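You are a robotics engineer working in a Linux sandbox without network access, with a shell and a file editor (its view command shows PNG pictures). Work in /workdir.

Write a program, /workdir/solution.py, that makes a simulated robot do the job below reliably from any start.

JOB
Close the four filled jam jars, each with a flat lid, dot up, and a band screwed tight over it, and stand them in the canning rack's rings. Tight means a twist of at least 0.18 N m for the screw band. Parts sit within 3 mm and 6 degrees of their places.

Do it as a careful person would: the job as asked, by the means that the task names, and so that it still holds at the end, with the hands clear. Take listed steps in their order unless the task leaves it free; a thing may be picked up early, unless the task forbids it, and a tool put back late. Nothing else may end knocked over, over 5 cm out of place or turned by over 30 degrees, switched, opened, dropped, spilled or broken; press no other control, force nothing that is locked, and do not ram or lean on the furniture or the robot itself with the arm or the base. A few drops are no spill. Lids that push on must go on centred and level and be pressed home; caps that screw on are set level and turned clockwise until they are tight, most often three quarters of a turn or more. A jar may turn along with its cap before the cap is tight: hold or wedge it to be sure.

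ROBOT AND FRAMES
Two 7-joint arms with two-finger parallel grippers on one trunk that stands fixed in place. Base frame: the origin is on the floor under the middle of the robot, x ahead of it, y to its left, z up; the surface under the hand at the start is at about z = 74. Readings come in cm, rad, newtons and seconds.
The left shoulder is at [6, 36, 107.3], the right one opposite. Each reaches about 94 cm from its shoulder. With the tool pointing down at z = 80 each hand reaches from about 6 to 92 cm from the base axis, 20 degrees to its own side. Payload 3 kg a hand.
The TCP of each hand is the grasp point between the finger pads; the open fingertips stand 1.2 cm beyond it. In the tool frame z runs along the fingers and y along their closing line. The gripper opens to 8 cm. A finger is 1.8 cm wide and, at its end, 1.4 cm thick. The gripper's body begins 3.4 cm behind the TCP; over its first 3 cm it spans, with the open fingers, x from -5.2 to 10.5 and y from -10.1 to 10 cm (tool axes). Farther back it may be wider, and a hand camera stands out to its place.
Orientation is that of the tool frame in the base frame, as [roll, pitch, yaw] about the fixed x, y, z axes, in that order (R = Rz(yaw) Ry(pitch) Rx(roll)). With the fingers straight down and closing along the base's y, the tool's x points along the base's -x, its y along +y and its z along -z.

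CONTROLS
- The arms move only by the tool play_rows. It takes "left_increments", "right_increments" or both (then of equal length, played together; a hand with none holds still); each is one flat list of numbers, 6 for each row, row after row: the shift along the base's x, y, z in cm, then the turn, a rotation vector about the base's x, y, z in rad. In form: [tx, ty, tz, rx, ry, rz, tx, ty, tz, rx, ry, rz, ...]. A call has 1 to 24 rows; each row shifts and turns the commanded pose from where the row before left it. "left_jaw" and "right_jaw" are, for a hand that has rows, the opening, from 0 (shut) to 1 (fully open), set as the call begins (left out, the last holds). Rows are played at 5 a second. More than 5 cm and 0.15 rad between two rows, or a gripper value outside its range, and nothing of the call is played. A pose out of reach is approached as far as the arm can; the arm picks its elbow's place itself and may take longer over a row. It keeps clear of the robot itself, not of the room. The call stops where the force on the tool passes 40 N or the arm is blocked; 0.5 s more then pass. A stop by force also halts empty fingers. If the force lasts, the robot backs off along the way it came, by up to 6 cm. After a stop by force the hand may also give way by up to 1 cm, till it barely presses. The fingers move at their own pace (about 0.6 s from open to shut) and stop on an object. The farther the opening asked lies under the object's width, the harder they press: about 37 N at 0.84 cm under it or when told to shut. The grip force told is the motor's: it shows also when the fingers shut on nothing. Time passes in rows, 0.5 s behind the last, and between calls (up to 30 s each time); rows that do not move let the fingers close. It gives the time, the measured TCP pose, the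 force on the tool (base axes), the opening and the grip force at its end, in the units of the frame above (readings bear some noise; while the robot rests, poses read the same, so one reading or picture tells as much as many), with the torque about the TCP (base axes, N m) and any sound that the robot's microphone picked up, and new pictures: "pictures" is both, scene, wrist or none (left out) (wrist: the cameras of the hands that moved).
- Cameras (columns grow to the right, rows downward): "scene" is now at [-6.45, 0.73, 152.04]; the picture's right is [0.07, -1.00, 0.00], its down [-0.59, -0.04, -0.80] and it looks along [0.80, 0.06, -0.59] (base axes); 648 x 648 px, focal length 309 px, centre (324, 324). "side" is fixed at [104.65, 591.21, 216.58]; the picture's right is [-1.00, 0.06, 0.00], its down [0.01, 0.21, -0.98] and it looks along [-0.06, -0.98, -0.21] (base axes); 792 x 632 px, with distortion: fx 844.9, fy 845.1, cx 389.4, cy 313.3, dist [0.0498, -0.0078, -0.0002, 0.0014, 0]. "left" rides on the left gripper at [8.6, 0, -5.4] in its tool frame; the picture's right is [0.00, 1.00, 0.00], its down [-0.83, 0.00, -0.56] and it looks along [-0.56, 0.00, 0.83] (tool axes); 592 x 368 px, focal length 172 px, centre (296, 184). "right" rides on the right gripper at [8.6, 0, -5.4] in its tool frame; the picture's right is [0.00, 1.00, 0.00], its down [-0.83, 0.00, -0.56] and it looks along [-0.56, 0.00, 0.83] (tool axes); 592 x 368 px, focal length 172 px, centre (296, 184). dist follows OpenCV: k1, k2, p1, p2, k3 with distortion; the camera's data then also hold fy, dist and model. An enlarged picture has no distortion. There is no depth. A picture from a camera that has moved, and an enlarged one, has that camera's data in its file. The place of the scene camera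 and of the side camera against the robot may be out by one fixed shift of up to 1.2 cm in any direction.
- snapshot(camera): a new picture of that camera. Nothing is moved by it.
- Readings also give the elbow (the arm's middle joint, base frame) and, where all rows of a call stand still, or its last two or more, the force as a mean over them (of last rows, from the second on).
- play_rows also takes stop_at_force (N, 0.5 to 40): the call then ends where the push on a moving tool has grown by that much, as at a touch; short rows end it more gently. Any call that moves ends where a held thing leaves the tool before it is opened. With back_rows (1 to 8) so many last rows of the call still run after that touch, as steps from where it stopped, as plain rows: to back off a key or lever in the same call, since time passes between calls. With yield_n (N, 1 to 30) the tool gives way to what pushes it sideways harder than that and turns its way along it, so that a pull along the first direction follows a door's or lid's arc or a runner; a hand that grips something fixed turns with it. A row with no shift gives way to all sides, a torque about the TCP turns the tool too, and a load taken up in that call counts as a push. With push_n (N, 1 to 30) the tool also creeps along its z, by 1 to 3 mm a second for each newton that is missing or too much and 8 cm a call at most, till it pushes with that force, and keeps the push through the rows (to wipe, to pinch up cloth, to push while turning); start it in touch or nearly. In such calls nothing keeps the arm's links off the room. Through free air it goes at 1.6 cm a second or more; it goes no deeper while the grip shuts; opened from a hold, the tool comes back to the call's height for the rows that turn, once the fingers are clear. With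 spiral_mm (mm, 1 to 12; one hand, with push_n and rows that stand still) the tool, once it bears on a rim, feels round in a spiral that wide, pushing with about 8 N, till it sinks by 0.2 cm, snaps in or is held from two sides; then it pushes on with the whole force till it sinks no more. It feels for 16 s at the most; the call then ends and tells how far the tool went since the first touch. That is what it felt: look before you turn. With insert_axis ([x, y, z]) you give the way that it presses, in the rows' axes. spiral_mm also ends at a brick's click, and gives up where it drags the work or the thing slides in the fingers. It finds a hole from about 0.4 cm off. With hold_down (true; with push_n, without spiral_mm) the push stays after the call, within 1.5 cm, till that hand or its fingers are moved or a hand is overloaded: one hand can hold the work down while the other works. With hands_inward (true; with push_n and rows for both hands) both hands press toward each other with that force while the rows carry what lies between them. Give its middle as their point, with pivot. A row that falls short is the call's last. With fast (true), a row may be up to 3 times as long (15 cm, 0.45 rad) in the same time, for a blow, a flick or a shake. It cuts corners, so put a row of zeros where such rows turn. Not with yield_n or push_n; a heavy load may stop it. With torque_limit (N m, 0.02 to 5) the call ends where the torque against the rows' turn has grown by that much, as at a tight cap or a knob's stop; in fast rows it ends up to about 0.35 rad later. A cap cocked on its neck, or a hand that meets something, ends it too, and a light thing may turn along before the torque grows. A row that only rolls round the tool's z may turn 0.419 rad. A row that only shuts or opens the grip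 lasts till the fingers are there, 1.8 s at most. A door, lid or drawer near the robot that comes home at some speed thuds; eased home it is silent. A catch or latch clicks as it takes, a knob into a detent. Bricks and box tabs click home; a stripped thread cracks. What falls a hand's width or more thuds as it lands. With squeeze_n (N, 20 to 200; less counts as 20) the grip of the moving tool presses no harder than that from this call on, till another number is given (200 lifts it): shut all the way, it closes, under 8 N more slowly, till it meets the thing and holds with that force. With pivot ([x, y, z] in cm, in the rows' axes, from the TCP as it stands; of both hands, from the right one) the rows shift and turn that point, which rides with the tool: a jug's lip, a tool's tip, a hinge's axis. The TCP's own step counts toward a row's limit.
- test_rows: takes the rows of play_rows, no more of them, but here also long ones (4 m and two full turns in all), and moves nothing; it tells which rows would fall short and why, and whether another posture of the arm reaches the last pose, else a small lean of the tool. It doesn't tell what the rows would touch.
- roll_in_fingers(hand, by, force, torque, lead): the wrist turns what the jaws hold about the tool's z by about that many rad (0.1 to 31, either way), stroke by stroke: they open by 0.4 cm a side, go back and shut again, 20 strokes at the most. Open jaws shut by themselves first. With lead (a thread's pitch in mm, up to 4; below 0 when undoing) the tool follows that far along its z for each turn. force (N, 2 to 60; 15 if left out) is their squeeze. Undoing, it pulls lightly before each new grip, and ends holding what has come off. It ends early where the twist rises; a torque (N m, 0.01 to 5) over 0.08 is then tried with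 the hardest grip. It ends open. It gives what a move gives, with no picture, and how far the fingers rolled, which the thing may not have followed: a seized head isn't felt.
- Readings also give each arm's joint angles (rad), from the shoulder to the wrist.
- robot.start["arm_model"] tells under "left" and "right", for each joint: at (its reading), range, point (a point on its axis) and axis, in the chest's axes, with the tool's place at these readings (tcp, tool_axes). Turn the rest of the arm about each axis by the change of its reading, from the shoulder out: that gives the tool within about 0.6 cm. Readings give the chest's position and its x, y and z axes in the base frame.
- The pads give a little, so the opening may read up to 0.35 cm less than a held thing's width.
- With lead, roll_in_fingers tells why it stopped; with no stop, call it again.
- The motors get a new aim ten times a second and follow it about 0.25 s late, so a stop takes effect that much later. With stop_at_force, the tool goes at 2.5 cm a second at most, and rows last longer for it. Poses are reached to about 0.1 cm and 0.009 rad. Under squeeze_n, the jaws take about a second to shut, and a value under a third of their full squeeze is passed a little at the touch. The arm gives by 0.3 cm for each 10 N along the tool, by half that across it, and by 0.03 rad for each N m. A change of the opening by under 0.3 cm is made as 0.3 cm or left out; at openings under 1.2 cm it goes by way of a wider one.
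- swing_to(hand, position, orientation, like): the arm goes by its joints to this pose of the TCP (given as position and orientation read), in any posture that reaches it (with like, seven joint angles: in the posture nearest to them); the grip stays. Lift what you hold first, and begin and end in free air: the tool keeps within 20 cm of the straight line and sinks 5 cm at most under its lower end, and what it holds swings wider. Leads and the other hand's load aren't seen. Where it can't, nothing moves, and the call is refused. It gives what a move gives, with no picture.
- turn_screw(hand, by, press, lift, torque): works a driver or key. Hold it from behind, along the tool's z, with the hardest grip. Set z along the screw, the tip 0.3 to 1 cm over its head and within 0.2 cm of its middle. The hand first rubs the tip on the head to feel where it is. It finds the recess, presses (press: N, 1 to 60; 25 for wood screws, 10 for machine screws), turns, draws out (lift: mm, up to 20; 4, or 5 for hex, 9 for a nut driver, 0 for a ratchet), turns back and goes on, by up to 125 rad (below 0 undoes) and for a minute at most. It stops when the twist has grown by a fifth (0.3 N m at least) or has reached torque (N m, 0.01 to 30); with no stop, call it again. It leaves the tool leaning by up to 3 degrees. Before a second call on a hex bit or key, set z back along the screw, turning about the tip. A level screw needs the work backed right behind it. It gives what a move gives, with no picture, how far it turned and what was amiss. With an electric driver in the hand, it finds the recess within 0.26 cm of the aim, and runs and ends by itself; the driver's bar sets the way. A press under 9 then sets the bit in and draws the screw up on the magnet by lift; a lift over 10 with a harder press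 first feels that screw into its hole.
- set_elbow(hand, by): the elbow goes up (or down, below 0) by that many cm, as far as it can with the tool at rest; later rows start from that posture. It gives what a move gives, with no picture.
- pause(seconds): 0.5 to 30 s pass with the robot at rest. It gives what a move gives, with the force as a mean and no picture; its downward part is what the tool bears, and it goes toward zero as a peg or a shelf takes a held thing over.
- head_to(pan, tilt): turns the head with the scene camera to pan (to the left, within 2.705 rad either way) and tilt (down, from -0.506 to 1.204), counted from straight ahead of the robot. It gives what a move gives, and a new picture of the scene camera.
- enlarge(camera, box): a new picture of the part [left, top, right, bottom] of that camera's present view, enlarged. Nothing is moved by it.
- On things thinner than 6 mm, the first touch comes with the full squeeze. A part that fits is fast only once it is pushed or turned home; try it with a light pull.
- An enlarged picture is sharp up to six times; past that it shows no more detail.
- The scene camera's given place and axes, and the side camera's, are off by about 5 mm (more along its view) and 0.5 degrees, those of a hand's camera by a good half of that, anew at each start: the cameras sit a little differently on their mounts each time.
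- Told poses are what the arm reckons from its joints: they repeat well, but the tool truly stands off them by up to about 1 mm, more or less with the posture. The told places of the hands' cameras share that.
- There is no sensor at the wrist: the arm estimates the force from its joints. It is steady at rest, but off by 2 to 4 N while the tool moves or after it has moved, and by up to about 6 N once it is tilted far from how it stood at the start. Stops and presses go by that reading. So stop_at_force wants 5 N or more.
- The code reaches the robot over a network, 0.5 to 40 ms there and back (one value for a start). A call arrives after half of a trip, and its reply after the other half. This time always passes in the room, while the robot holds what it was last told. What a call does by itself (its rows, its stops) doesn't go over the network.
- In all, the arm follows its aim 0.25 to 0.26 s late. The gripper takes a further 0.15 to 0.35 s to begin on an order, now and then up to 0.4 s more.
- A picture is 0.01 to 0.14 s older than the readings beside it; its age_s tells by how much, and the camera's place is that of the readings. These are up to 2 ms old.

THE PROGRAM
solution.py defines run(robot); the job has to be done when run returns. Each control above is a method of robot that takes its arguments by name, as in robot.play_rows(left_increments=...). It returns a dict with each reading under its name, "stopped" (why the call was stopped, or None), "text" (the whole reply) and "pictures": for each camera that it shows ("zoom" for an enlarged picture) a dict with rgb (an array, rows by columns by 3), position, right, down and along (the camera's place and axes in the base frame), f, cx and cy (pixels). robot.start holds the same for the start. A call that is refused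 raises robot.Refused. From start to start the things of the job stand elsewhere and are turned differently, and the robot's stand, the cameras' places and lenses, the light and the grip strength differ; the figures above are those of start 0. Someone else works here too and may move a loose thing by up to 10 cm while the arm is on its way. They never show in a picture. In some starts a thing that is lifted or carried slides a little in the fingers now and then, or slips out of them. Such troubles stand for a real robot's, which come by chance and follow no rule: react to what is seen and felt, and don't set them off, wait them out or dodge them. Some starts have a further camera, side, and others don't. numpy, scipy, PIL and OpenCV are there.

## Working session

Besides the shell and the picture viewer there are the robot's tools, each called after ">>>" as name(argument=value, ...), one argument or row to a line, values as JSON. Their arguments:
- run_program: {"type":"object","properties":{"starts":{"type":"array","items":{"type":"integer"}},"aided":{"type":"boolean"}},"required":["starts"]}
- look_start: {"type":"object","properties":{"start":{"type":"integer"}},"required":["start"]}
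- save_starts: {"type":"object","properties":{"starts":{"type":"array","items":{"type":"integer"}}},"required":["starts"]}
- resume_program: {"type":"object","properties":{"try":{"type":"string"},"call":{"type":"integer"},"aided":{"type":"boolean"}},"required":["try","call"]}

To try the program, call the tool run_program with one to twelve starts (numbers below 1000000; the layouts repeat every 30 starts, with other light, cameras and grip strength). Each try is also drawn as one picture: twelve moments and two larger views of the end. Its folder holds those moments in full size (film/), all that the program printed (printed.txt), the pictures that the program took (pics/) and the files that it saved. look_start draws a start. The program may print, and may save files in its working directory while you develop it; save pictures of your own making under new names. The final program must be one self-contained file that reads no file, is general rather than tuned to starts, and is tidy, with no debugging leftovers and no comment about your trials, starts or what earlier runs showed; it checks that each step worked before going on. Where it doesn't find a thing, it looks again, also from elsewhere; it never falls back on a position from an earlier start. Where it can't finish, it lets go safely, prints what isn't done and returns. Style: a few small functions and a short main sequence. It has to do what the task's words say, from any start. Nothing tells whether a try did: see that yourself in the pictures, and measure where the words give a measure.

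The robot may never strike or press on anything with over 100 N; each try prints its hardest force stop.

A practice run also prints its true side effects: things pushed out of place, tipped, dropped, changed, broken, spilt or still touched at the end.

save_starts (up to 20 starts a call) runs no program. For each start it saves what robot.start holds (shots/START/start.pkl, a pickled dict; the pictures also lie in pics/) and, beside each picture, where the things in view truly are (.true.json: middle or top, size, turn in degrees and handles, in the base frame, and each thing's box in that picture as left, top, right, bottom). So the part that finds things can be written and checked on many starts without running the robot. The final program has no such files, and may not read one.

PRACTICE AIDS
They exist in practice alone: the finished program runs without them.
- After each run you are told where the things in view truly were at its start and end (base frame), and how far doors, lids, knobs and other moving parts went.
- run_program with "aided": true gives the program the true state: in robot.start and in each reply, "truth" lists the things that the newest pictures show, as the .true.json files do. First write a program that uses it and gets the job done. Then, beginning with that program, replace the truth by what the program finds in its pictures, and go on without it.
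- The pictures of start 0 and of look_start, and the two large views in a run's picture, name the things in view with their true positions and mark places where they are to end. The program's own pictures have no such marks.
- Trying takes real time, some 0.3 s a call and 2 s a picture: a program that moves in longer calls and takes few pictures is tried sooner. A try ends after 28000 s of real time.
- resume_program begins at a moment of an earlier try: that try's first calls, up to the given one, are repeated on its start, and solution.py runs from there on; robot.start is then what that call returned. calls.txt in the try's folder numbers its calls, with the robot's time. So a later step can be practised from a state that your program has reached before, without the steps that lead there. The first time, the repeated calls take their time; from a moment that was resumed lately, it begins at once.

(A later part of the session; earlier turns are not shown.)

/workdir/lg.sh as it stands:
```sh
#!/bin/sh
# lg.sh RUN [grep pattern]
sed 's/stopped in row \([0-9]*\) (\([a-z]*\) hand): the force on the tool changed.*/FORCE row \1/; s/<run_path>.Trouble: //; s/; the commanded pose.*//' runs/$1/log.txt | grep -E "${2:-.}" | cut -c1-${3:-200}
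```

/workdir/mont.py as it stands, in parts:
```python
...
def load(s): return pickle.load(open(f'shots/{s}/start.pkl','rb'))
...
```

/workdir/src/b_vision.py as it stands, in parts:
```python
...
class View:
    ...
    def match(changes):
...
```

>>> run_program(
  starts=[3,5,18,26],
  aided=true,
)

```text
start 3: the program ran to its end; ended at 2148 s after 1068 calls; force stops 0; side effects: none; picture: runs/026_start3/film.png
truly, at the start (base frame, cm): canning rack middle [75.2, 2.0, 77.2], turned -90.0 degrees; filled jam jar middle [58.0, 25.5, 77.8], turned 102.0 degrees; flat jar lid middle [82.0, -14.5, 76.7], turned -90.0 degrees; filled jam jar middle [86.2, 28.9, 78.2], turned -81.0 degrees; flat jar lid middle [82.0, -22.5, 76.7], turned -90.0 degrees; filled jam jar middle [79.1, 19.0, 78.2], turned 27.0 degrees; flat jar lid middle [74.0, -14.5, 76.7], turned -90.0 degrees; filled jam jar middle [70.7, 34.0, 78.2], turned -100.0 degrees; flat jar lid middle [74.0, -22.5, 76.7], turned -90.0 degrees; screw band middle [84.5, -32.8, 75.4], turned -159.0 degrees; screw band middle [60.5, -8.7, 75.5], turned -23.0 degrees; screw band middle [64.5, -21.8, 75.5], turned -90.0 degrees; screw band middle [65.1, -30.0, 75.5], turned 94.0 degrees; canning board middle [73.0, 2.0, 74.4], turned -90.0 degrees; lid stand middle [78.0, -18.5, 75.6], turned -90.0 degrees
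truly, at the end (base frame, cm): canning rack middle [75.7, 1.4, 77.2], turned -87.0 degrees; filled jam jar middle [57.9, 25.7, 77.8], turned 103.0 degrees; flat jar lid middle [71.7, -3.1, 75.8], turned -96.0 degrees; filled jam jar middle [86.5, 29.1, 78.2], turned -82.0 degrees; flat jar lid middle [82.1, -22.3, 76.7], turned -90.0 degrees; filled jam jar middle [67.1, 13.2, 78.2], turned 25.0 degrees; flat jar lid middle [67.1, 13.2, 81.6], turned -49.0 degrees; filled jam jar middle [71.0, 34.3, 78.2], turned -100.0 degrees; flat jar lid middle [74.1, -22.3, 76.7], turned -90.0 degrees; screw band middle [84.7, -32.8, 75.4], turned -159.0 degrees; screw band middle [67.1, 13.2, 81.3], turned -100.0 degrees; screw band middle [64.6, -21.5, 75.5], turned -90.0 degrees; screw band middle [65.1, -29.7, 75.5], turned 94.0 degrees; canning board middle [73.2, 2.2, 74.4], turned -90.0 degrees; lid stand middle [78.1, -18.3, 75.6], turned -90.0 degrees; canning leaflet middle [101.3, 1.9, 87.3], turned -96.0 degrees

start 5: the program ran to its end; ended at 1910 s after 970 calls; force stops 2, the hardest at 45 N; side effects: none; picture: runs/026_start5/film.png
truly, at the start (base frame, cm): canning rack middle [75.3, -7.3, 77.2], turned -89.0 degrees; filled jam jar middle [79.4, 16.3, 78.2], turned 7.0 degrees; flat jar lid middle [82.3, -23.7, 76.7], turned -89.0 degrees; filled jam jar middle [60.2, 2.9, 78.2], turned 72.0 degrees; flat jar lid middle [82.5, -31.7, 76.7], turned -89.0 degrees; filled jam jar middle [62.8, 18.1, 78.2], turned 9.0 degrees; flat jar lid middle [74.3, -23.8, 76.7], turned -89.0 degrees; filled jam jar middle [71.0, 25.6, 78.2], turned 38.0 degrees; flat jar lid middle [74.5, -31.8, 76.7], turned -89.0 degrees; screw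 band middle [83.8, -40.4, 75.5], turned 34.0 degrees; screw band middle [59.3, -21.3, 75.3], turned -148.0 degrees; screw band middle [59.8, -30.6, 75.4], turned 163.0 degrees; screw band middle [61.5, -43.9, 75.2], turned -55.0 degrees; canning board middle [73.1, -7.3, 74.4], turned -89.0 degrees
truly, at the end (base frame, cm): canning rack middle [69.8, -9.7, 77.2], turned -88.0 degrees; filled jam jar middle [70.7, 7.5, 78.2], turned -101.0 degrees; flat jar lid middle [70.7, 7.5, 81.6], turned -161.0 degrees; filled jam jar middle [60.6, 3.2, 78.2], turned 72.0 degrees; flat jar lid middle [82.6, -31.5, 76.7], turned -89.0 degrees; filled jam jar middle [63.2, 18.4, 78.2], turned 8.0 degrees; flat jar lid middle [74.5, -23.6, 76.7], turned -89.0 degrees; filled jam jar middle [71.4, 25.9, 78.2], turned 38.0 degrees; flat jar lid middle [74.6, -31.6, 76.7], turned -89.0 degrees; screw band middle [83.9, -40.2, 75.5], turned 34.0 degrees; screw band middle [70.7, 7.5, 81.3], turned 122.0 degrees; screw band middle [59.8, -30.4, 75.4], turned 163.0 degrees; screw band middle [61.6, -43.8, 75.2], turned -55.0 degrees; canning board middle [73.4, -7.1, 74.4], turned -89.0 degrees; canning leaflet middle [98.7, -3.3, 87.3], turned -88.0 degrees; lid stand middle [78.6, -27.6, 75.6], turned -89.0 degrees

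start 18: the program ran to its end; ended at 423 s after 186 calls; force stops 0; side effects: none; picture: runs/026_start18/film.png
truly, at the start (base frame, cm): canning rack middle [79.2, 8.3, 77.2], turned -86.0 degrees; filled jam jar middle [68.5, 24.7, 78.2], turned 142.0 degrees; flat jar lid middle [87.2, -7.6, 76.7], turned -86.0 degrees; filled jam jar middle [84.4, 25.7, 78.2], turned -89.0 degrees; flat jar lid middle [87.8, -15.6, 76.7], turned -86.0 degrees; filled jam jar middle [64.5, 14.3, 78.2], turned -173.0 degrees; flat jar lid middle [79.2, -8.2, 76.7], turned -86.0 degrees; filled jam jar middle [78.4, 36.4, 78.2], turned 41.0 degrees; flat jar lid middle [79.8, -16.2, 76.7], turned -86.0 degrees; screw band middle [85.7, -25.9, 75.5], turned 53.0 degrees; screw band middle [63.6, 2.5, 75.4], turned 178.0 degrees; screw band middle [67.7, -15.3, 75.5], turned 100.0 degrees; screw band middle [64.2, -8.4, 75.3], turned 97.0 degrees; lid stand middle [83.5, -11.9, 75.6], turned -86.0 degrees; canning board middle [77.0, 8.2, 74.4], turned -86.0 degrees
truly, at the end (base frame, cm): canning rack middle [79.2, 8.3, 77.2], turned -86.0 degrees; filled jam jar middle [68.5, 24.7, 78.2], turned 142.0 degrees; flat jar lid middle [71.5, -4.8, 81.7], turned -168.0 degrees; filled jam jar middle [71.6, -4.6, 78.2], turned -82.0 degrees; flat jar lid middle [87.8, -15.6, 76.7], turned -86.0 degrees; filled jam jar middle [64.5, 14.3, 78.2], turned -173.0 degrees; flat jar lid middle [79.2, -8.2, 76.7], turned -86.0 degrees; filled jam jar middle [78.4, 36.4, 78.2], turned 41.0 degrees; flat jar lid middle [79.8, -16.2, 76.7], turned -86.0 degrees; screw band middle [85.7, -25.9, 75.5], turned 53.0 degrees; screw band middle [71.3, -5.2, 81.8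], turned 108.0 degrees; screw band middle [67.7, -15.3, 75.5], turned 100.0 degrees; screw band middle [64.2, -8.4, 75.3], turned 97.0 degrees; lid stand middle [83.5, -11.9, 75.6], turned -86.0 degrees; canning board middle [77.0, 8.2, 74.4], turned -86.0 degrees; canning leaflet middle [105.6, 11.1, 87.3], turned -92.0 degrees

start 26: the program ran to its end; ended at 1969 s after 997 calls; force stops 0; side effects: none; picture: runs/026_start26/film.png
truly, at the start (base frame, cm): canning rack middle [75.3, 2.0, 77.2], turned -90.0 degrees; filled jam jar middle [80.0, 19.0, 78.2], turned -120.0 degrees; flat jar lid middle [82.2, -14.5, 76.7], turned -90.0 degrees; filled jam jar middle [84.4, 28.7, 78.2], turned 152.0 degrees; flat jar lid middle [82.3, -22.5, 76.7], turned -90.0 degrees; filled jam jar middle [61.2, 24.0, 78.2], turned -134.0 degrees; flat jar lid middle [74.2, -14.5, 76.7], turned -90.0 degrees; filled jam jar middle [71.0, 32.7, 78.2], turned 173.0 degrees; flat jar lid middle [74.3, -22.5, 76.7], turned -90.0 degrees; screw band middle [78.9, -30.5, 75.5], turned -90.0 degrees; screw band middle [64.7, -13.1, 75.5], turned -90.0 degrees; screw band middle [61.4, -21.3, 75.5], turned -130.0 degrees; screw band middle [65.3, -30.8, 75.5], turned 67.0 degrees; lid stand middle [78.3, -18.5, 75.6], turned -90.0 degrees; canning board middle [73.1, 2.0, 74.4], turned -90.0 degrees
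truly, at the end (base frame, cm): canning rack middle [75.9, 1.2, 77.2], turned -87.0 degrees; filled jam jar middle [68.0, 12.3, 78.2], turned -137.0 degrees; flat jar lid middle [68.0, 12.3, 81.6], turned -126.0 degrees; filled jam jar middle [84.7, 28.9, 78.2], turned 152.0 degrees; flat jar lid middle [82.3, -22.3, 76.7], turned -90.0 degrees; filled jam jar middle [61.4, 24.2, 78.2], turned -134.0 degrees; flat jar lid middle [74.3, -14.3, 76.7], turned -90.0 degrees; filled jam jar middle [71.3, 33.0, 78.2], turned 172.0 degrees; flat jar lid middle [74.3, -22.3, 76.7], turned -90.0 degrees; screw band middle [78.9, -30.3, 75.5], turned -90.0 degrees; screw band middle [68.0, 12.3, 81.3], turned 170.0 degrees; screw band middle [61.4, -21.1, 75.5], turned -131.0 degrees; screw band middle [65.3, -30.6, 75.5], turned 67.0 degrees; canning board middle [73.3, 2.2, 74.4], turned -90.0 degrees; canning leaflet middle [99.8, 4.3, 87.3], turned -90.0 degrees; lid stand middle [78.3, -18.3, 75.6], turned -90.0 degrees
```

```bash
cd /workdir; for r in 3 5 18 26; do echo == $r; ./lg.sh 026_start$r 'TEST' | awk '{c=$4; n[c]++; if($5=="STUCK")s[c]++; z=$9; sum[c]+=z; if(z<mn[c])mn[c]=z} END{for(c in n) print c,n[c],"stuck",s[c]+0,"meanz",sum[c]/n[c],"min",mn[c]}'; ./lg.sh 026_start$r 'RECOVER|GIVEUP|LATE|TROUBLE|STUCK'; ./lg.sh 026_start$r 'screw' | head -6; done
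```

```text
== 3
E 35 stuck 1 meanz -0.391429 min -0.95
F 35 stuck 2 meanz -0.746571 min -1.26
[91 t180] TROUBLE the right arm was stopped: stopped in row 5 (right hand): the held thing left the tool
[163 t333] TROUBLE a band did not come to rest at its height
[268 t564] TEST E STUCK 1.36 1 z -0.79 w 5.24
[271 t568]   RECOVER 0 shut freed 0.31 0
[281 t588] TEST F STUCK 1.14 0 z -1.08 w 5.23
[284 t592]   RECOVER 0 shut freed -0.68 0
[942 t1902] TEST F STUCK 1.34 1 z -1.1 w 5.23
[945 t1906]   RECOVER 0 shut freed 0.57 0
[231 t483]   screw False turned 4.39 [65.9  14.08 82.19] w 5.21 F [-7.6, 3.9, 27.8] Tz -0.02
[241 t505]   screw False turned 0.4 [66.27 14.2  82.03] w 5.23 F [-7.1, 2.1, 25.0] Tz -0.04
[242 t510]   screw False turned 4.39 [66.47 14.07 81.82] w 5.21 F [-1.0, 0.4, 29.1] Tz 0.23
[253 t532]   screw True turned 0.04 [66.65 14.09 81.86] w 5.23 F [-0.3, 0.7, 3.6] Tz -0.06
[254 t538]   screw False turned 4.38 [66.89 13.85 81.5 ] w 5.23 F [-3.4, 1.4, 28.0] Tz 0.12
[266 t562]   screw False turned 4.39 [66.98 13.43 81.26] w 5.24 F [-2.3, -2.0, 26.7] Tz 0.05
== 5
E 35 stuck 0 meanz -0.445143 min -0.96
F 35 stuck 2 meanz -0.486 min -1.08
[248 t487] TEST F STUCK 0.9 0 z -0.59 w 5.21
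[251 t491]   RECOVER 0 shut freed 0.56 0
[501 t988] TEST F STUCK 1.24 0 z -0.57 w 5.21
[504 t992]   RECOVER 0 shut freed 0.14 0
[135 t252]   screw False turned 4.39 [69.22  9.   81.87] w 5.21 F [3.4, 3.2, 25.4] Tz 0.03
[145 t274]   screw False turned 0.4 [69.47  9.   82.11] w 5.24 F [-10.5, 3.4, 27.3] Tz 0.04
[146 t280]   screw False turned 4.39 [69.65  8.31 81.81] w 5.21 F [1.5, -9.2, 27.2] Tz 0.28
[156 t302]   screw True turned 0.18 [70.03  8.42 81.91] w 5.24 F [-1.6, 0.9, 3.2] Tz 0.02
[157 t308]   screw False turned 4.39 [70.32  7.94 81.61] w 5.24 F [-3.5, -5.0, 34.2] Tz 0.04
[169 t332]   screw False turned 4.39 [70.6   7.63 81.71] w 5.27 F [1.0, -1.2, 26.1] Tz 0.25
== 18
[133 t261] TROUBLE a band is not where it was
[159 t340] TROUBLE a band is not where it was
[186 t422] TROUBLE a band is not where it was
== 26
E 35 stuck 0 meanz -0.211429 min -0.56
F 35 stuck 0 meanz -0.544857 min -0.95
[136 t262]   screw False turned 4.4 [65.63 13.93 82.27] w 5.2 F [-4.2, 3.5, 23.3] Tz -0.13
[146 t284]   screw False turned 0.4 [65.9  13.97 82.26] w 5.2 F [-10.4, 5.4, 28.2] Tz 0.06
[147 t289]   screw False turned 4.39 [66.18 13.75 82.04] w 5.2 F [1.8, -0.5, 27.8] Tz 0.12
[158 t312]   screw True turned 0.31 [66.79 13.74 82.04] w 5.2 F [-0.8, 1.6, 1.4] Tz -0.04
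[159 t320]   screw False turned 4.38 [67.04 12.99 81.84] w 5.2 F [-0.4, -7.2, 28.6] Tz 0.26
[172 t345]   screw False turned 4.39 [67.31 12.69 81.85] w 5.2 F [3.5, -2.9, 26.4] Tz 0.2
```

```bash
cd /workdir && python3 - <<'E'
import glob,re
for f in sorted(glob.glob('runs/018_*/log.txt')):
    out=[];cur=''
    for l in open(f):
        if 'PICK' in l and cur: out.append(cur); cur=''
        m=re.search(r'screw (True|False) turned (\S+) \[\s*(\S+)\s+(\S+)\s+(\S+)\s*\]',l)
        if m: cur+=f"{m[1][0]}{float(m[2]):.1f} "
        if 'TROUBLE' in l and cur: cur+='TR '
    if cur: out.append(cur)
    print(f[5:16],' | '.join(out))
E
./lg.sh 026_start18 | sed -n '/PICK band/,$p' | head -30
```

```text
018_start10 F4.4 F0.4 F4.4 T0.0 T0.5  | F4.4 F0.4 F4.4 T0.2 F4.4  | F4.4 F0.4 F4.4 T0.3 F4.4  | F4.4 F0.4 F4.4 F0.4 T3.7 T0.1 F4.4 
018_start16 F4.4 F0.4 F4.4 T0.1 F4.4  | F4.4 F0.4 F4.4 T0.3 F4.4  | F4.4 F0.4 F4.4 T0.3 F4.4 
018_start17 F4.4 F4.4 T0.1 F4.4  | F4.4 F4.4 T0.1 F4.4  | F4.4 T4.4 T0.0 F4.4  | F4.4 F4.4 T0.1 F4.4 
018_start18 F4.4 F0.4 F4.4 T0.2 F4.4  | F4.4 F0.4 F4.4 T0.2 F4.4  | F4.4 F0.4 F4.4 T0.1 F4.4  | F4.4 F0.4 F4.4 T0.0 F4.4 
018_start19 F4.4 F0.4 F4.4 TR  | F4.4 F0.4 F4.4 T0.3 F4.4  | F4.4 F0.4 F4.4 T0.1 F4.4 
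018_start20 F4.4 F0.4 T4.1 F0.4 F4.4 F0.4 F4.4 F0.4 F4.4 T0.1 F4.4  | F4.4 F0.4 F4.4 T0.3 F4.4  | F4.4 F0.4 F4.4 F0.4 F4.4 T0.2 F4.4 TR 
018_start25 F4.4 F0.4 F4.4 T0.2 F4.4  | F4.4 F4.4 T0.1 F4.4  | F4.4 F0.4 F4.4 T0.1 F4.4 TR  | T0.0 F4.4 TR 
018_start27 F4.4 F0.4 F4.4 T0.3 F4.4  | F4.4 F0.4 F4.4 T0.1 F4.4 
018_start28 F4.4 F0.4 F4.4 T0.1 F4.4  | F4.4 F0.4 F4.4 T0.2 F4.4  | F4.4 F0.4 F4.4 F0.4 F4.4 T0.1 T1.0  | F4.4 F4.4 T0.1 F4.4 
018_start3/ F4.4 F0.4 F4.4 T0.2 F4.4  | F4.4 F0.4 F4.4 T0.1 F4.4  | F4.4 F0.4 F4.4 T0.1 F4.4  | F4.4 F0.4 F4.4 F0.1 F4.4 T0.2 F4.4  | T0.2 F4.4 T0.0 F4.4 T-0.0 F4.4 TR TR TR 
018_start5/ F4.4 F0.4 F4.4 T0.2 F4.4  | F4.4 F0.4 F4.4 T0.1 F4.4  | F4.4 F0.4 F4.4 T0.2 F4.4  | F4.4 F0.4 F4.4 T0.1 F4.4 
018_start6/ F4.4 F4.4 T0.2 F4.4  | F4.4 F4.4 T0.0 F4.4  | F4.4 F0.4 F4.4 T0.4 F4.4  | F4.4 F4.4 T0.1 F4.4 
[110 t212] PICK band[63.61, 2.55, 76.22] t0.0 m0.54 left lean 0 to [71.74 -4.64 82.5 ] score 10.0
[112 t216]    seen band[63.48, 2.43, 76.17] t13.5 m0.85 d [-0.14 -0.11 -0.05]  | err [0.04, -0.04, 0.09] t15
[115 t218]    seen band[63.47, 2.39, 76.14] t13.5 m0.83 d [-0.01 -0.04 -0.04]  | err [0.03, -0.08, 0.06] t15
[120 t227]   held left w 5.29 lean 9 at [63.51  2.27 76.33] miss [-0.   -0.05  0.06]
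[123 t231]    seen jar*[71.43, -5.31, 82.03] t0.0 m0.60 d [-0.31 -0.66  0.43]  | err [-0.37, -0.61, 0.43] t0
[124 t231]    seen band[71.21, -6.24, 89.96] t2.7 m0.84 d [0.01 0.09 0.  ]  | err [-0.0, -0.07, 0.06] t3
[128 t240]   felt True [71.37 -5.65 83.13] sank 0.61 F [1.3, 0.6, 0.9]
[129 t257]    play_rows {'push_n': 10, 'spiral_mm': 3, 'insert_axis': [0, 0, -1]} the left tool went since the first touch: [-0.37, 0.04, -0.43]
[129 t257]   spiral [71.02 -5.57 82.69]
[133 t261]    seen band[71.26, -5.63, 82.45] t4.0 m0.30 d [-0.17 -0.33 -0.05]  | err [-0.08, -0.42, -0.05] t27
[133 t261] TROUBLE a band is not where it was
[133 t261] LETGO left [71.03 -5.61 90.13] 6.64 a band is not where it was
[156 t304] SURVEY rack [79.21  8.32 75.5 ] 0.64 jar**[71.24, -5.38, 82.51] t0.0 m2.00; jar[68.43, 24.61, 81.61] t0.8 m0.67; jar[78.29, 36.33, 81.66] t0.9 m0.64; jar[64.55, 14.18, 81.73] t1.4 m0.57; li
[159 t340]    seen band[70.95, -5.41, 82.87] t0.4 m0.33 d [-0.29 -0.03  0.37]  | err [-0.35, -0.22, 0.37] t27
[159 t340] TROUBLE a band is not where it was
[159 t340] LETGO right [71.25 -5.48 89.15] 5.99 a band is not where it was
[183 t386] SURVEY rack [79.22  8.34 75.5 ] 0.64 jar**[71.28, -5.43, 82.54] t0.0 m2.00; jar[78.3, 36.3, 81.65] t0.6 m0.69; jar[68.44, 24.61, 81.75] t1.7 m0.68; jar[64.54, 14.2, 81.76] t1.3 m0.62; lid[7
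[186 t422]    seen band[70.98, -5.48, 82.81] t0.7 m0.33 d [-0.3  -0.05  0.31]  | err [-0.31, -0.29, 0.31] t27
[186 t422] TROUBLE a band is not where it was
[186 t422] LETGO right [71.3  -5.45 89.15] 5.99 a band is not where it was
```

```bash
cd /workdir && cat exp/locs.py; ./lg.sh 026_start18 | sed -n '/PICK lid/,/PICK band/p' | cut -c1-170; python3 exp/locs.py 026_start18 104 123 124 133
```

```text
exec(open('exp/off.py').read())
def getlocs(run):
    L=pickle.load(open(f'runs/{run}/locs.pkl','rb')); fs={}
    for f in glob.glob(f'runs/{run}/pics/*zoom.json'): fs[f]=json.load(open(f))
    for l in L:
        n=lambda f:abs(int(os.path.basename(f).split('_')[0])-l['call'])
        c=[f for f in fs if np.allclose(fs[f]['position'],l['origin'],atol=.002)]
        c=[f for f in c if 'focus' not in l or abs(fs[f]['f']-l['focus'])<.01]; k=min(c,key=n) if c else None
        l['v']=mkview(k[:-4]+'png',types.SimpleNamespace(mount=l['mount'],green=l['green'])) if k else None
        l['guess']=mkthing(l['guess']); l['seen']=mkthing(l['seen'])
    return L
if __name__=='__main__':
    L=getlocs(sys.argv[1]); want=[int(a) for a in sys.argv[2:]]
    ims=[]
    for l in L:
        if l['call'] in want or not want:
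            im=cv2.resize(draw(l['v'],[l['seen']]),(592,368)); cv2.putText(im,str(l['call']),(5,20),0,.7,(255,255,255),2); ims.append(im)
    sheet(ims[:30],3 if len(ims)<=12 else 5,scale=.9 if len(ims)<=12 else .54)
[81 t169] PICK lid[87.18, -7.62, 76.99] t5.2 m0.38 right lean 26 to [71.75 -4.75 81.88] score 6.4
[84 t176]    seen lid[87.11, -7.61, 76.92] t0.5 m0.96 d [-0.08  0.   -0.07]  | err [-0.09, -0.02, -0.06] t0
[87 t178]    seen lid[87.11, -7.62, 76.89] t0.3 m0.98 d [ 0.   -0.   -0.03]  | err [-0.09, -0.02, -0.09] t0
[92 t187]   held right w 4.59 lean 26 at [86.81 -7.71 77.  ] miss [-0.06 -0.09 -0.09]
[95 t192]    seen jar[71.74, -4.64, 81.8] t0.0 m0.51 d [-0.01  0.11  0.2 ]  | err [-0.06, 0.06, 0.2] t0
[96 t192]    seen lid[71.64, 0.36, 89.44] t0.4 m0.97 d [-0.13 -0.05  0.01]  | err [-0.06, 0.06, -0.04] t0
[100 t202]   felt True [71.72 -4.23 82.86] sank 1.12 F [-2.2, 1.4, 0.4]
[103 t205]    seen lid[71.35, -5.23, 81.72] t7.7 m0.96 d [-0.39 -0.58 -0.16]  | err [-0.07, 0.14, -0.25] t12
[110 t212] PICK band[63.61, 2.55, 76.22] t0.0 m0.54 left lean 0 to [71.74 -4.64 82.5 ] score 10.0
```

```bash
cd /workdir && ./lg.sh 026_start3 | sed -n '/PICK lid/,/screw/p' | grep -v SURVEY | cut -c1-190 | head -60
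```

```text
[79 t162] PICK lid[82.09, -14.46, 76.9] t1.3 m0.33 right lean 9 to [65.5  14.25 81.88] score 9.3
[81 t167]    seen lid[82.05, -14.42, 76.92] t0.1 m0.96 d [-0.04  0.04  0.02]  | err [0.05, 0.08, -0.06] t0
[84 t169]    seen lid[82.05, -14.45, 77.0] t0.8 m0.96 d [-0.   -0.03  0.07]  | err [0.05, 0.05, 0.02] t0
[89 t177]   held right w 4.58 lean 9 at [ 81.9  -14.37  77.22] miss [-0.08  0.02 -0.02]
[91 t180]    play_rows {} heard: thud / stopped in row 5 (right hand): the held thing left the tool
[91 t180] TROUBLE the right arm was stopped: stopped in row 5 (right hand): the held thing left the tool
[91 t180] LETGO right [72.29  1.91 89.58] 2.29 the right arm was stopped: stopped in row 5 (right hand): the held thing left th
[119 t227] PICK lid[74.08, -14.42, 76.89] t3.3 m0.31 right lean 0 to [65.61 14.3  81.88] score 9.9
[121 t261]    seen lid[74.05, -14.42, 76.93] t0.1 m0.94 d [-0.03  0.    0.04]  | err [0.05, 0.08, -0.05] t0
[124 t264]    seen lid[74.05, -14.45, 76.97] t0.5 m0.95 d [-0.   -0.03  0.04]  | err [0.05, 0.04, -0.01] t0
[129 t272]   held right w 4.56 lean 0 at [ 74.04 -14.5   77.21] miss [-0.01 -0.05 -0.01]
[132 t276]    seen jar[65.65, 14.39, 81.55] t0.0 m0.70 d [ 0.04  0.09 -0.05]  | err [0.05, 0.09, -0.05] t0
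[133 t276]    seen lid[65.63, 14.37, 89.41] t0.3 m0.84 d [-0.01  0.04 -0.01]  | err [0.03, 0.07, 0.03] t0
[137 t286]   felt True [65.71 14.24 82.83] sank 1.37 F [-0.3, 0.8, -0.6]
[140 t290]    seen lid[65.7, 14.35, 81.86] t0.2 m0.95 d [ 0.05 -0.04 -0.02]  | err [0.1, 0.15, -0.02] t0
[144 t290] PICK band[60.48, -8.61, 76.65] t0.0 m0.52 right lean 0 to [65.65 14.39 82.5 ] score 10.0
[146 t293]    seen band[60.55, -8.67, 76.24] t1.7 m0.88 d [ 0.07 -0.06 -0.41]  | err [0.03, 0.03, 0.04] t0
[149 t295]    seen band[60.6, -8.63, 76.17] t1.6 m0.89 d [ 0.04  0.04 -0.07]  | err [0.08, 0.07, -0.03] t0
[154 t303]   held right w 5.3 lean 0 at [60.62 -8.63 76.33] miss [0.02 0.   0.03]
[157 t307]    seen jar*[65.69, 14.37, 81.54] t0.0 m0.74 d [ 0.04 -0.03 -0.06]  | err [0.09, 0.07, -0.06] t0
[158 t307]    seen band[65.66, 14.45, 90.01] t0.7 m0.80 d [-0.03  0.08  0.05]  | err [0.07, 0.16, 0.01] t0
[162 t316]   felt True [65.87 14.36 83.1 ] sank 0.59 F [-0.7, -0.2, -0.9]
[163 t333]    play_rows {'push_n': 10, 'spiral_mm': 3, 'insert_axis': [0, 0, -1]} the right tool went since the first touch: [-0.1, 0.17, -0.28]
[163 t333]   spiral [65.77 14.52 82.84]
[163 t333] TROUBLE a band did not come to rest at its height
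[163 t333] LETGO right [65.77 14.52 82.84] 5.29 a band did not come to rest at its height
[170 t349]   felt True [60.53 -8.65 76.43] sank 2.92 F [-0.8, 1.1, 0.3]
[199 t395] PICK band[60.41, -8.67, 76.58] t0.0 m0.54 right lean 0 to [65.89 14.39 82.5 ] score 10.0
[201 t423]    seen band[60.53, -8.72, 76.23] t1.5 m0.89 d [ 0.12 -0.05 -0.35]  | err [0.11, -0.02, 0.03] t0
[204 t425]    seen band[60.53, -8.69, 76.22] t1.8 m0.90 d [-0.    0.03 -0.02]  | err [0.11, 0.01, 0.02] t0
[209 t433]   held right w 5.3 lean 0 at [60.54 -8.72 76.31] miss [ 0.01 -0.03 -0.04]
[212 t437]    seen jar*[66.01, 14.4, 81.75] t0.0 m0.62 d [0.11 0.01 0.15]  | err [0.31, 0.3, 0.15] t0
[213 t437]    seen band[65.92, 14.42, 90.04] t1.1 m0.78 d [ 0.05  0.02 -0.01]  | err [0.03, 0.12, 0.04] t1
[217 t446]   felt True [66.08 14.31 83.08] sank 0.57 F [0.0, 0.3, -0.6]
[218 t456]    play_rows {'push_n': 10, 'spiral_mm': 3, 'insert_axis': [0, 0, -1]} the right tool went since the first touch: [-0.02, -0.12, -0.53] / stopped in row 3 (right hand): it sank an
[218 t456]   spiral [66.02 14.21 82.54]
[221 t459]    seen band[66.03, 14.24, 82.36] t0.5 m0.87 d [ 0.02 -0.16 -0.14]  | err [0.12, 0.14, -0.14] t0
[226 t469]    seen band[65.93, 14.24, 82.36] t0.5 m0.88 d [-0.08 -0.16 -0.14]  | err [0.03, 0.14, -0.14] t0
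[231 t483]   screw False turned 4.39 [65.9  14.08 82.19] w 5.21 F [-7.6, 3.9, 27.8] Tz -0.02
```

```bash
cd /workdir && cat exp/t17.py; cat > exp/t19.py <<'E'
import glob,re,pickle,sys,numpy as np
rows=[]
for d in sorted(sum([glob.glob(f'runs/{p}*') for p in sys.argv[1:]],[])):
    try: L={l['call']:l for l in pickle.load(open(d+'/locs.pkl','rb'))}
    except Exception: continue
    st=None
    for l in open(d+'/log.txt'):
        c=int(re.match(r'\[(\d+)',l)[1]) if re.match(r'\[\d+ t',l) else None
        if 'PICK' in l: st={} if 'PICK lid' in l else None
        if st is None: continue
        if m:=re.search(r'held (\w+) w (\S+) lean (\S+)',l): st.update(w=float(m[2]),lean=int(m[3]))
        if m:=re.search(r'felt .* sank (\S+)',l): st['sank']=float(m[1])
        if 'sank' in st and 'seen lid' in l and c in L:
            T=L[c]['truth']; s=L[c]['seen']['top']
            g=lambda n:min([x for x in T if n in x['name']],key=lambda x:np.linalg.norm(s-x['centre']),default=None)
            a,b=g('jar lid'),g('jam jar')
            if a and b: rows.append((st['lean'],st['w'],st['sank'],np.linalg.norm(np.subtract(a['centre'],b['centre'])[:2]),a['tilt'],a['centre'][2],d[5:],c))
            st=None
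import collections
by=collections.defaultdict(list)
for r in rows: by[int(round(r[0]/8.6))].append(r)
for k in sorted(by):
    a=np.array([r[:6] for r in by[k]]); print(k,len(a),'w',a[:,1].min(),a[:,1].max(),'sank',a[:,2].mean().round(2),'off',np.sort(a[:,3]).round(2)[::-1][:14],'tilt',np.sort(a[:,4])[::-1][:5])
E
python3 exp/t19.py 01 02
```

```text
import pickle,glob,sys,re,numpy as np
np.set_printoptions(precision=2,suppress=True,linewidth=200)
for run in sys.argv[1:]:
    L=pickle.load(open(f'runs/{run}/locs.pkl','rb')); log=open(f'runs/{run}/log.txt').read().split('\n')
    for a,b in zip(L,L[1:]):
        if a['seen']['kind']=='jar' and a['seen']['layers']==1 and b['seen']['kind']=='band' and b['call']==a['call']+1:
            T=lambda l,n:min([x for x in l['truth'] if n in x['name']],key=lambda x:np.linalg.norm(l['seen']['top']-x['centre']))
            j,lid,bd=T(a,'jam jar'),T(a,'jar lid'),T(b,'band')
            if bd['tilt']>90: continue
            ls=[x for x in log if x and b['call']<int(x[1:].split()[0])<=b['call']+7]
            res='FAIL' if any('did not come' in x for x in ls) else 'spiral' if any('spiral' in x for x in ls) else 'ok'
            ej=(a['seen']['top']-j['centre'])[:2]; eb=(b['seen']['top']-.7*b['seen']['frame'][:,2]-bd['centre'])[:2]
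            sp=[re.search(r'touch: (.*)',x).group(1) for x in ls if 'touch:' in x]
            print(run[9:],a['call'],res.ljust(6),'lid-jar',(np.array(lid['centre'])-j['centre']),'t',lid['tilt'],'ej',ej,'eb',eb,'rel',round(np.linalg.norm(ej-eb),2),'dz',round(a['seen']['top'][2]-81.6,2),*sp)
0 28 w 4.54 4.6 sank 1.43 off [0.14 0.14 0.1  0.1  0.1  0.1  0.1  0.1  0.1  0.1  0.1  0.1  0.1  0.1 ] tilt [0. 0. 0. 0. 0.]
1 20 w 4.56 4.61 sank 1.32 off [0.14 0.14 0.14 0.14 0.1  0.1  0.1  0.1  0.1  0.1  0.1  0.   0.   0.  ] tilt [0. 0. 0. 0. 0.]
2 6 w 4.54 4.59 sank 1.35 off [0.1 0.1 0.1 0.  0.  0. ] tilt [0. 0. 0. 0. 0.]
3 6 w 4.59 4.62 sank 1.09 off [0.81 0.63 0.1  0.1  0.1  0.  ] tilt [12.  9.  0.  0.  0.]
4 2 w 4.55 4.55 sank 1.08 off [0.1 0. ] tilt [0. 0.]
```

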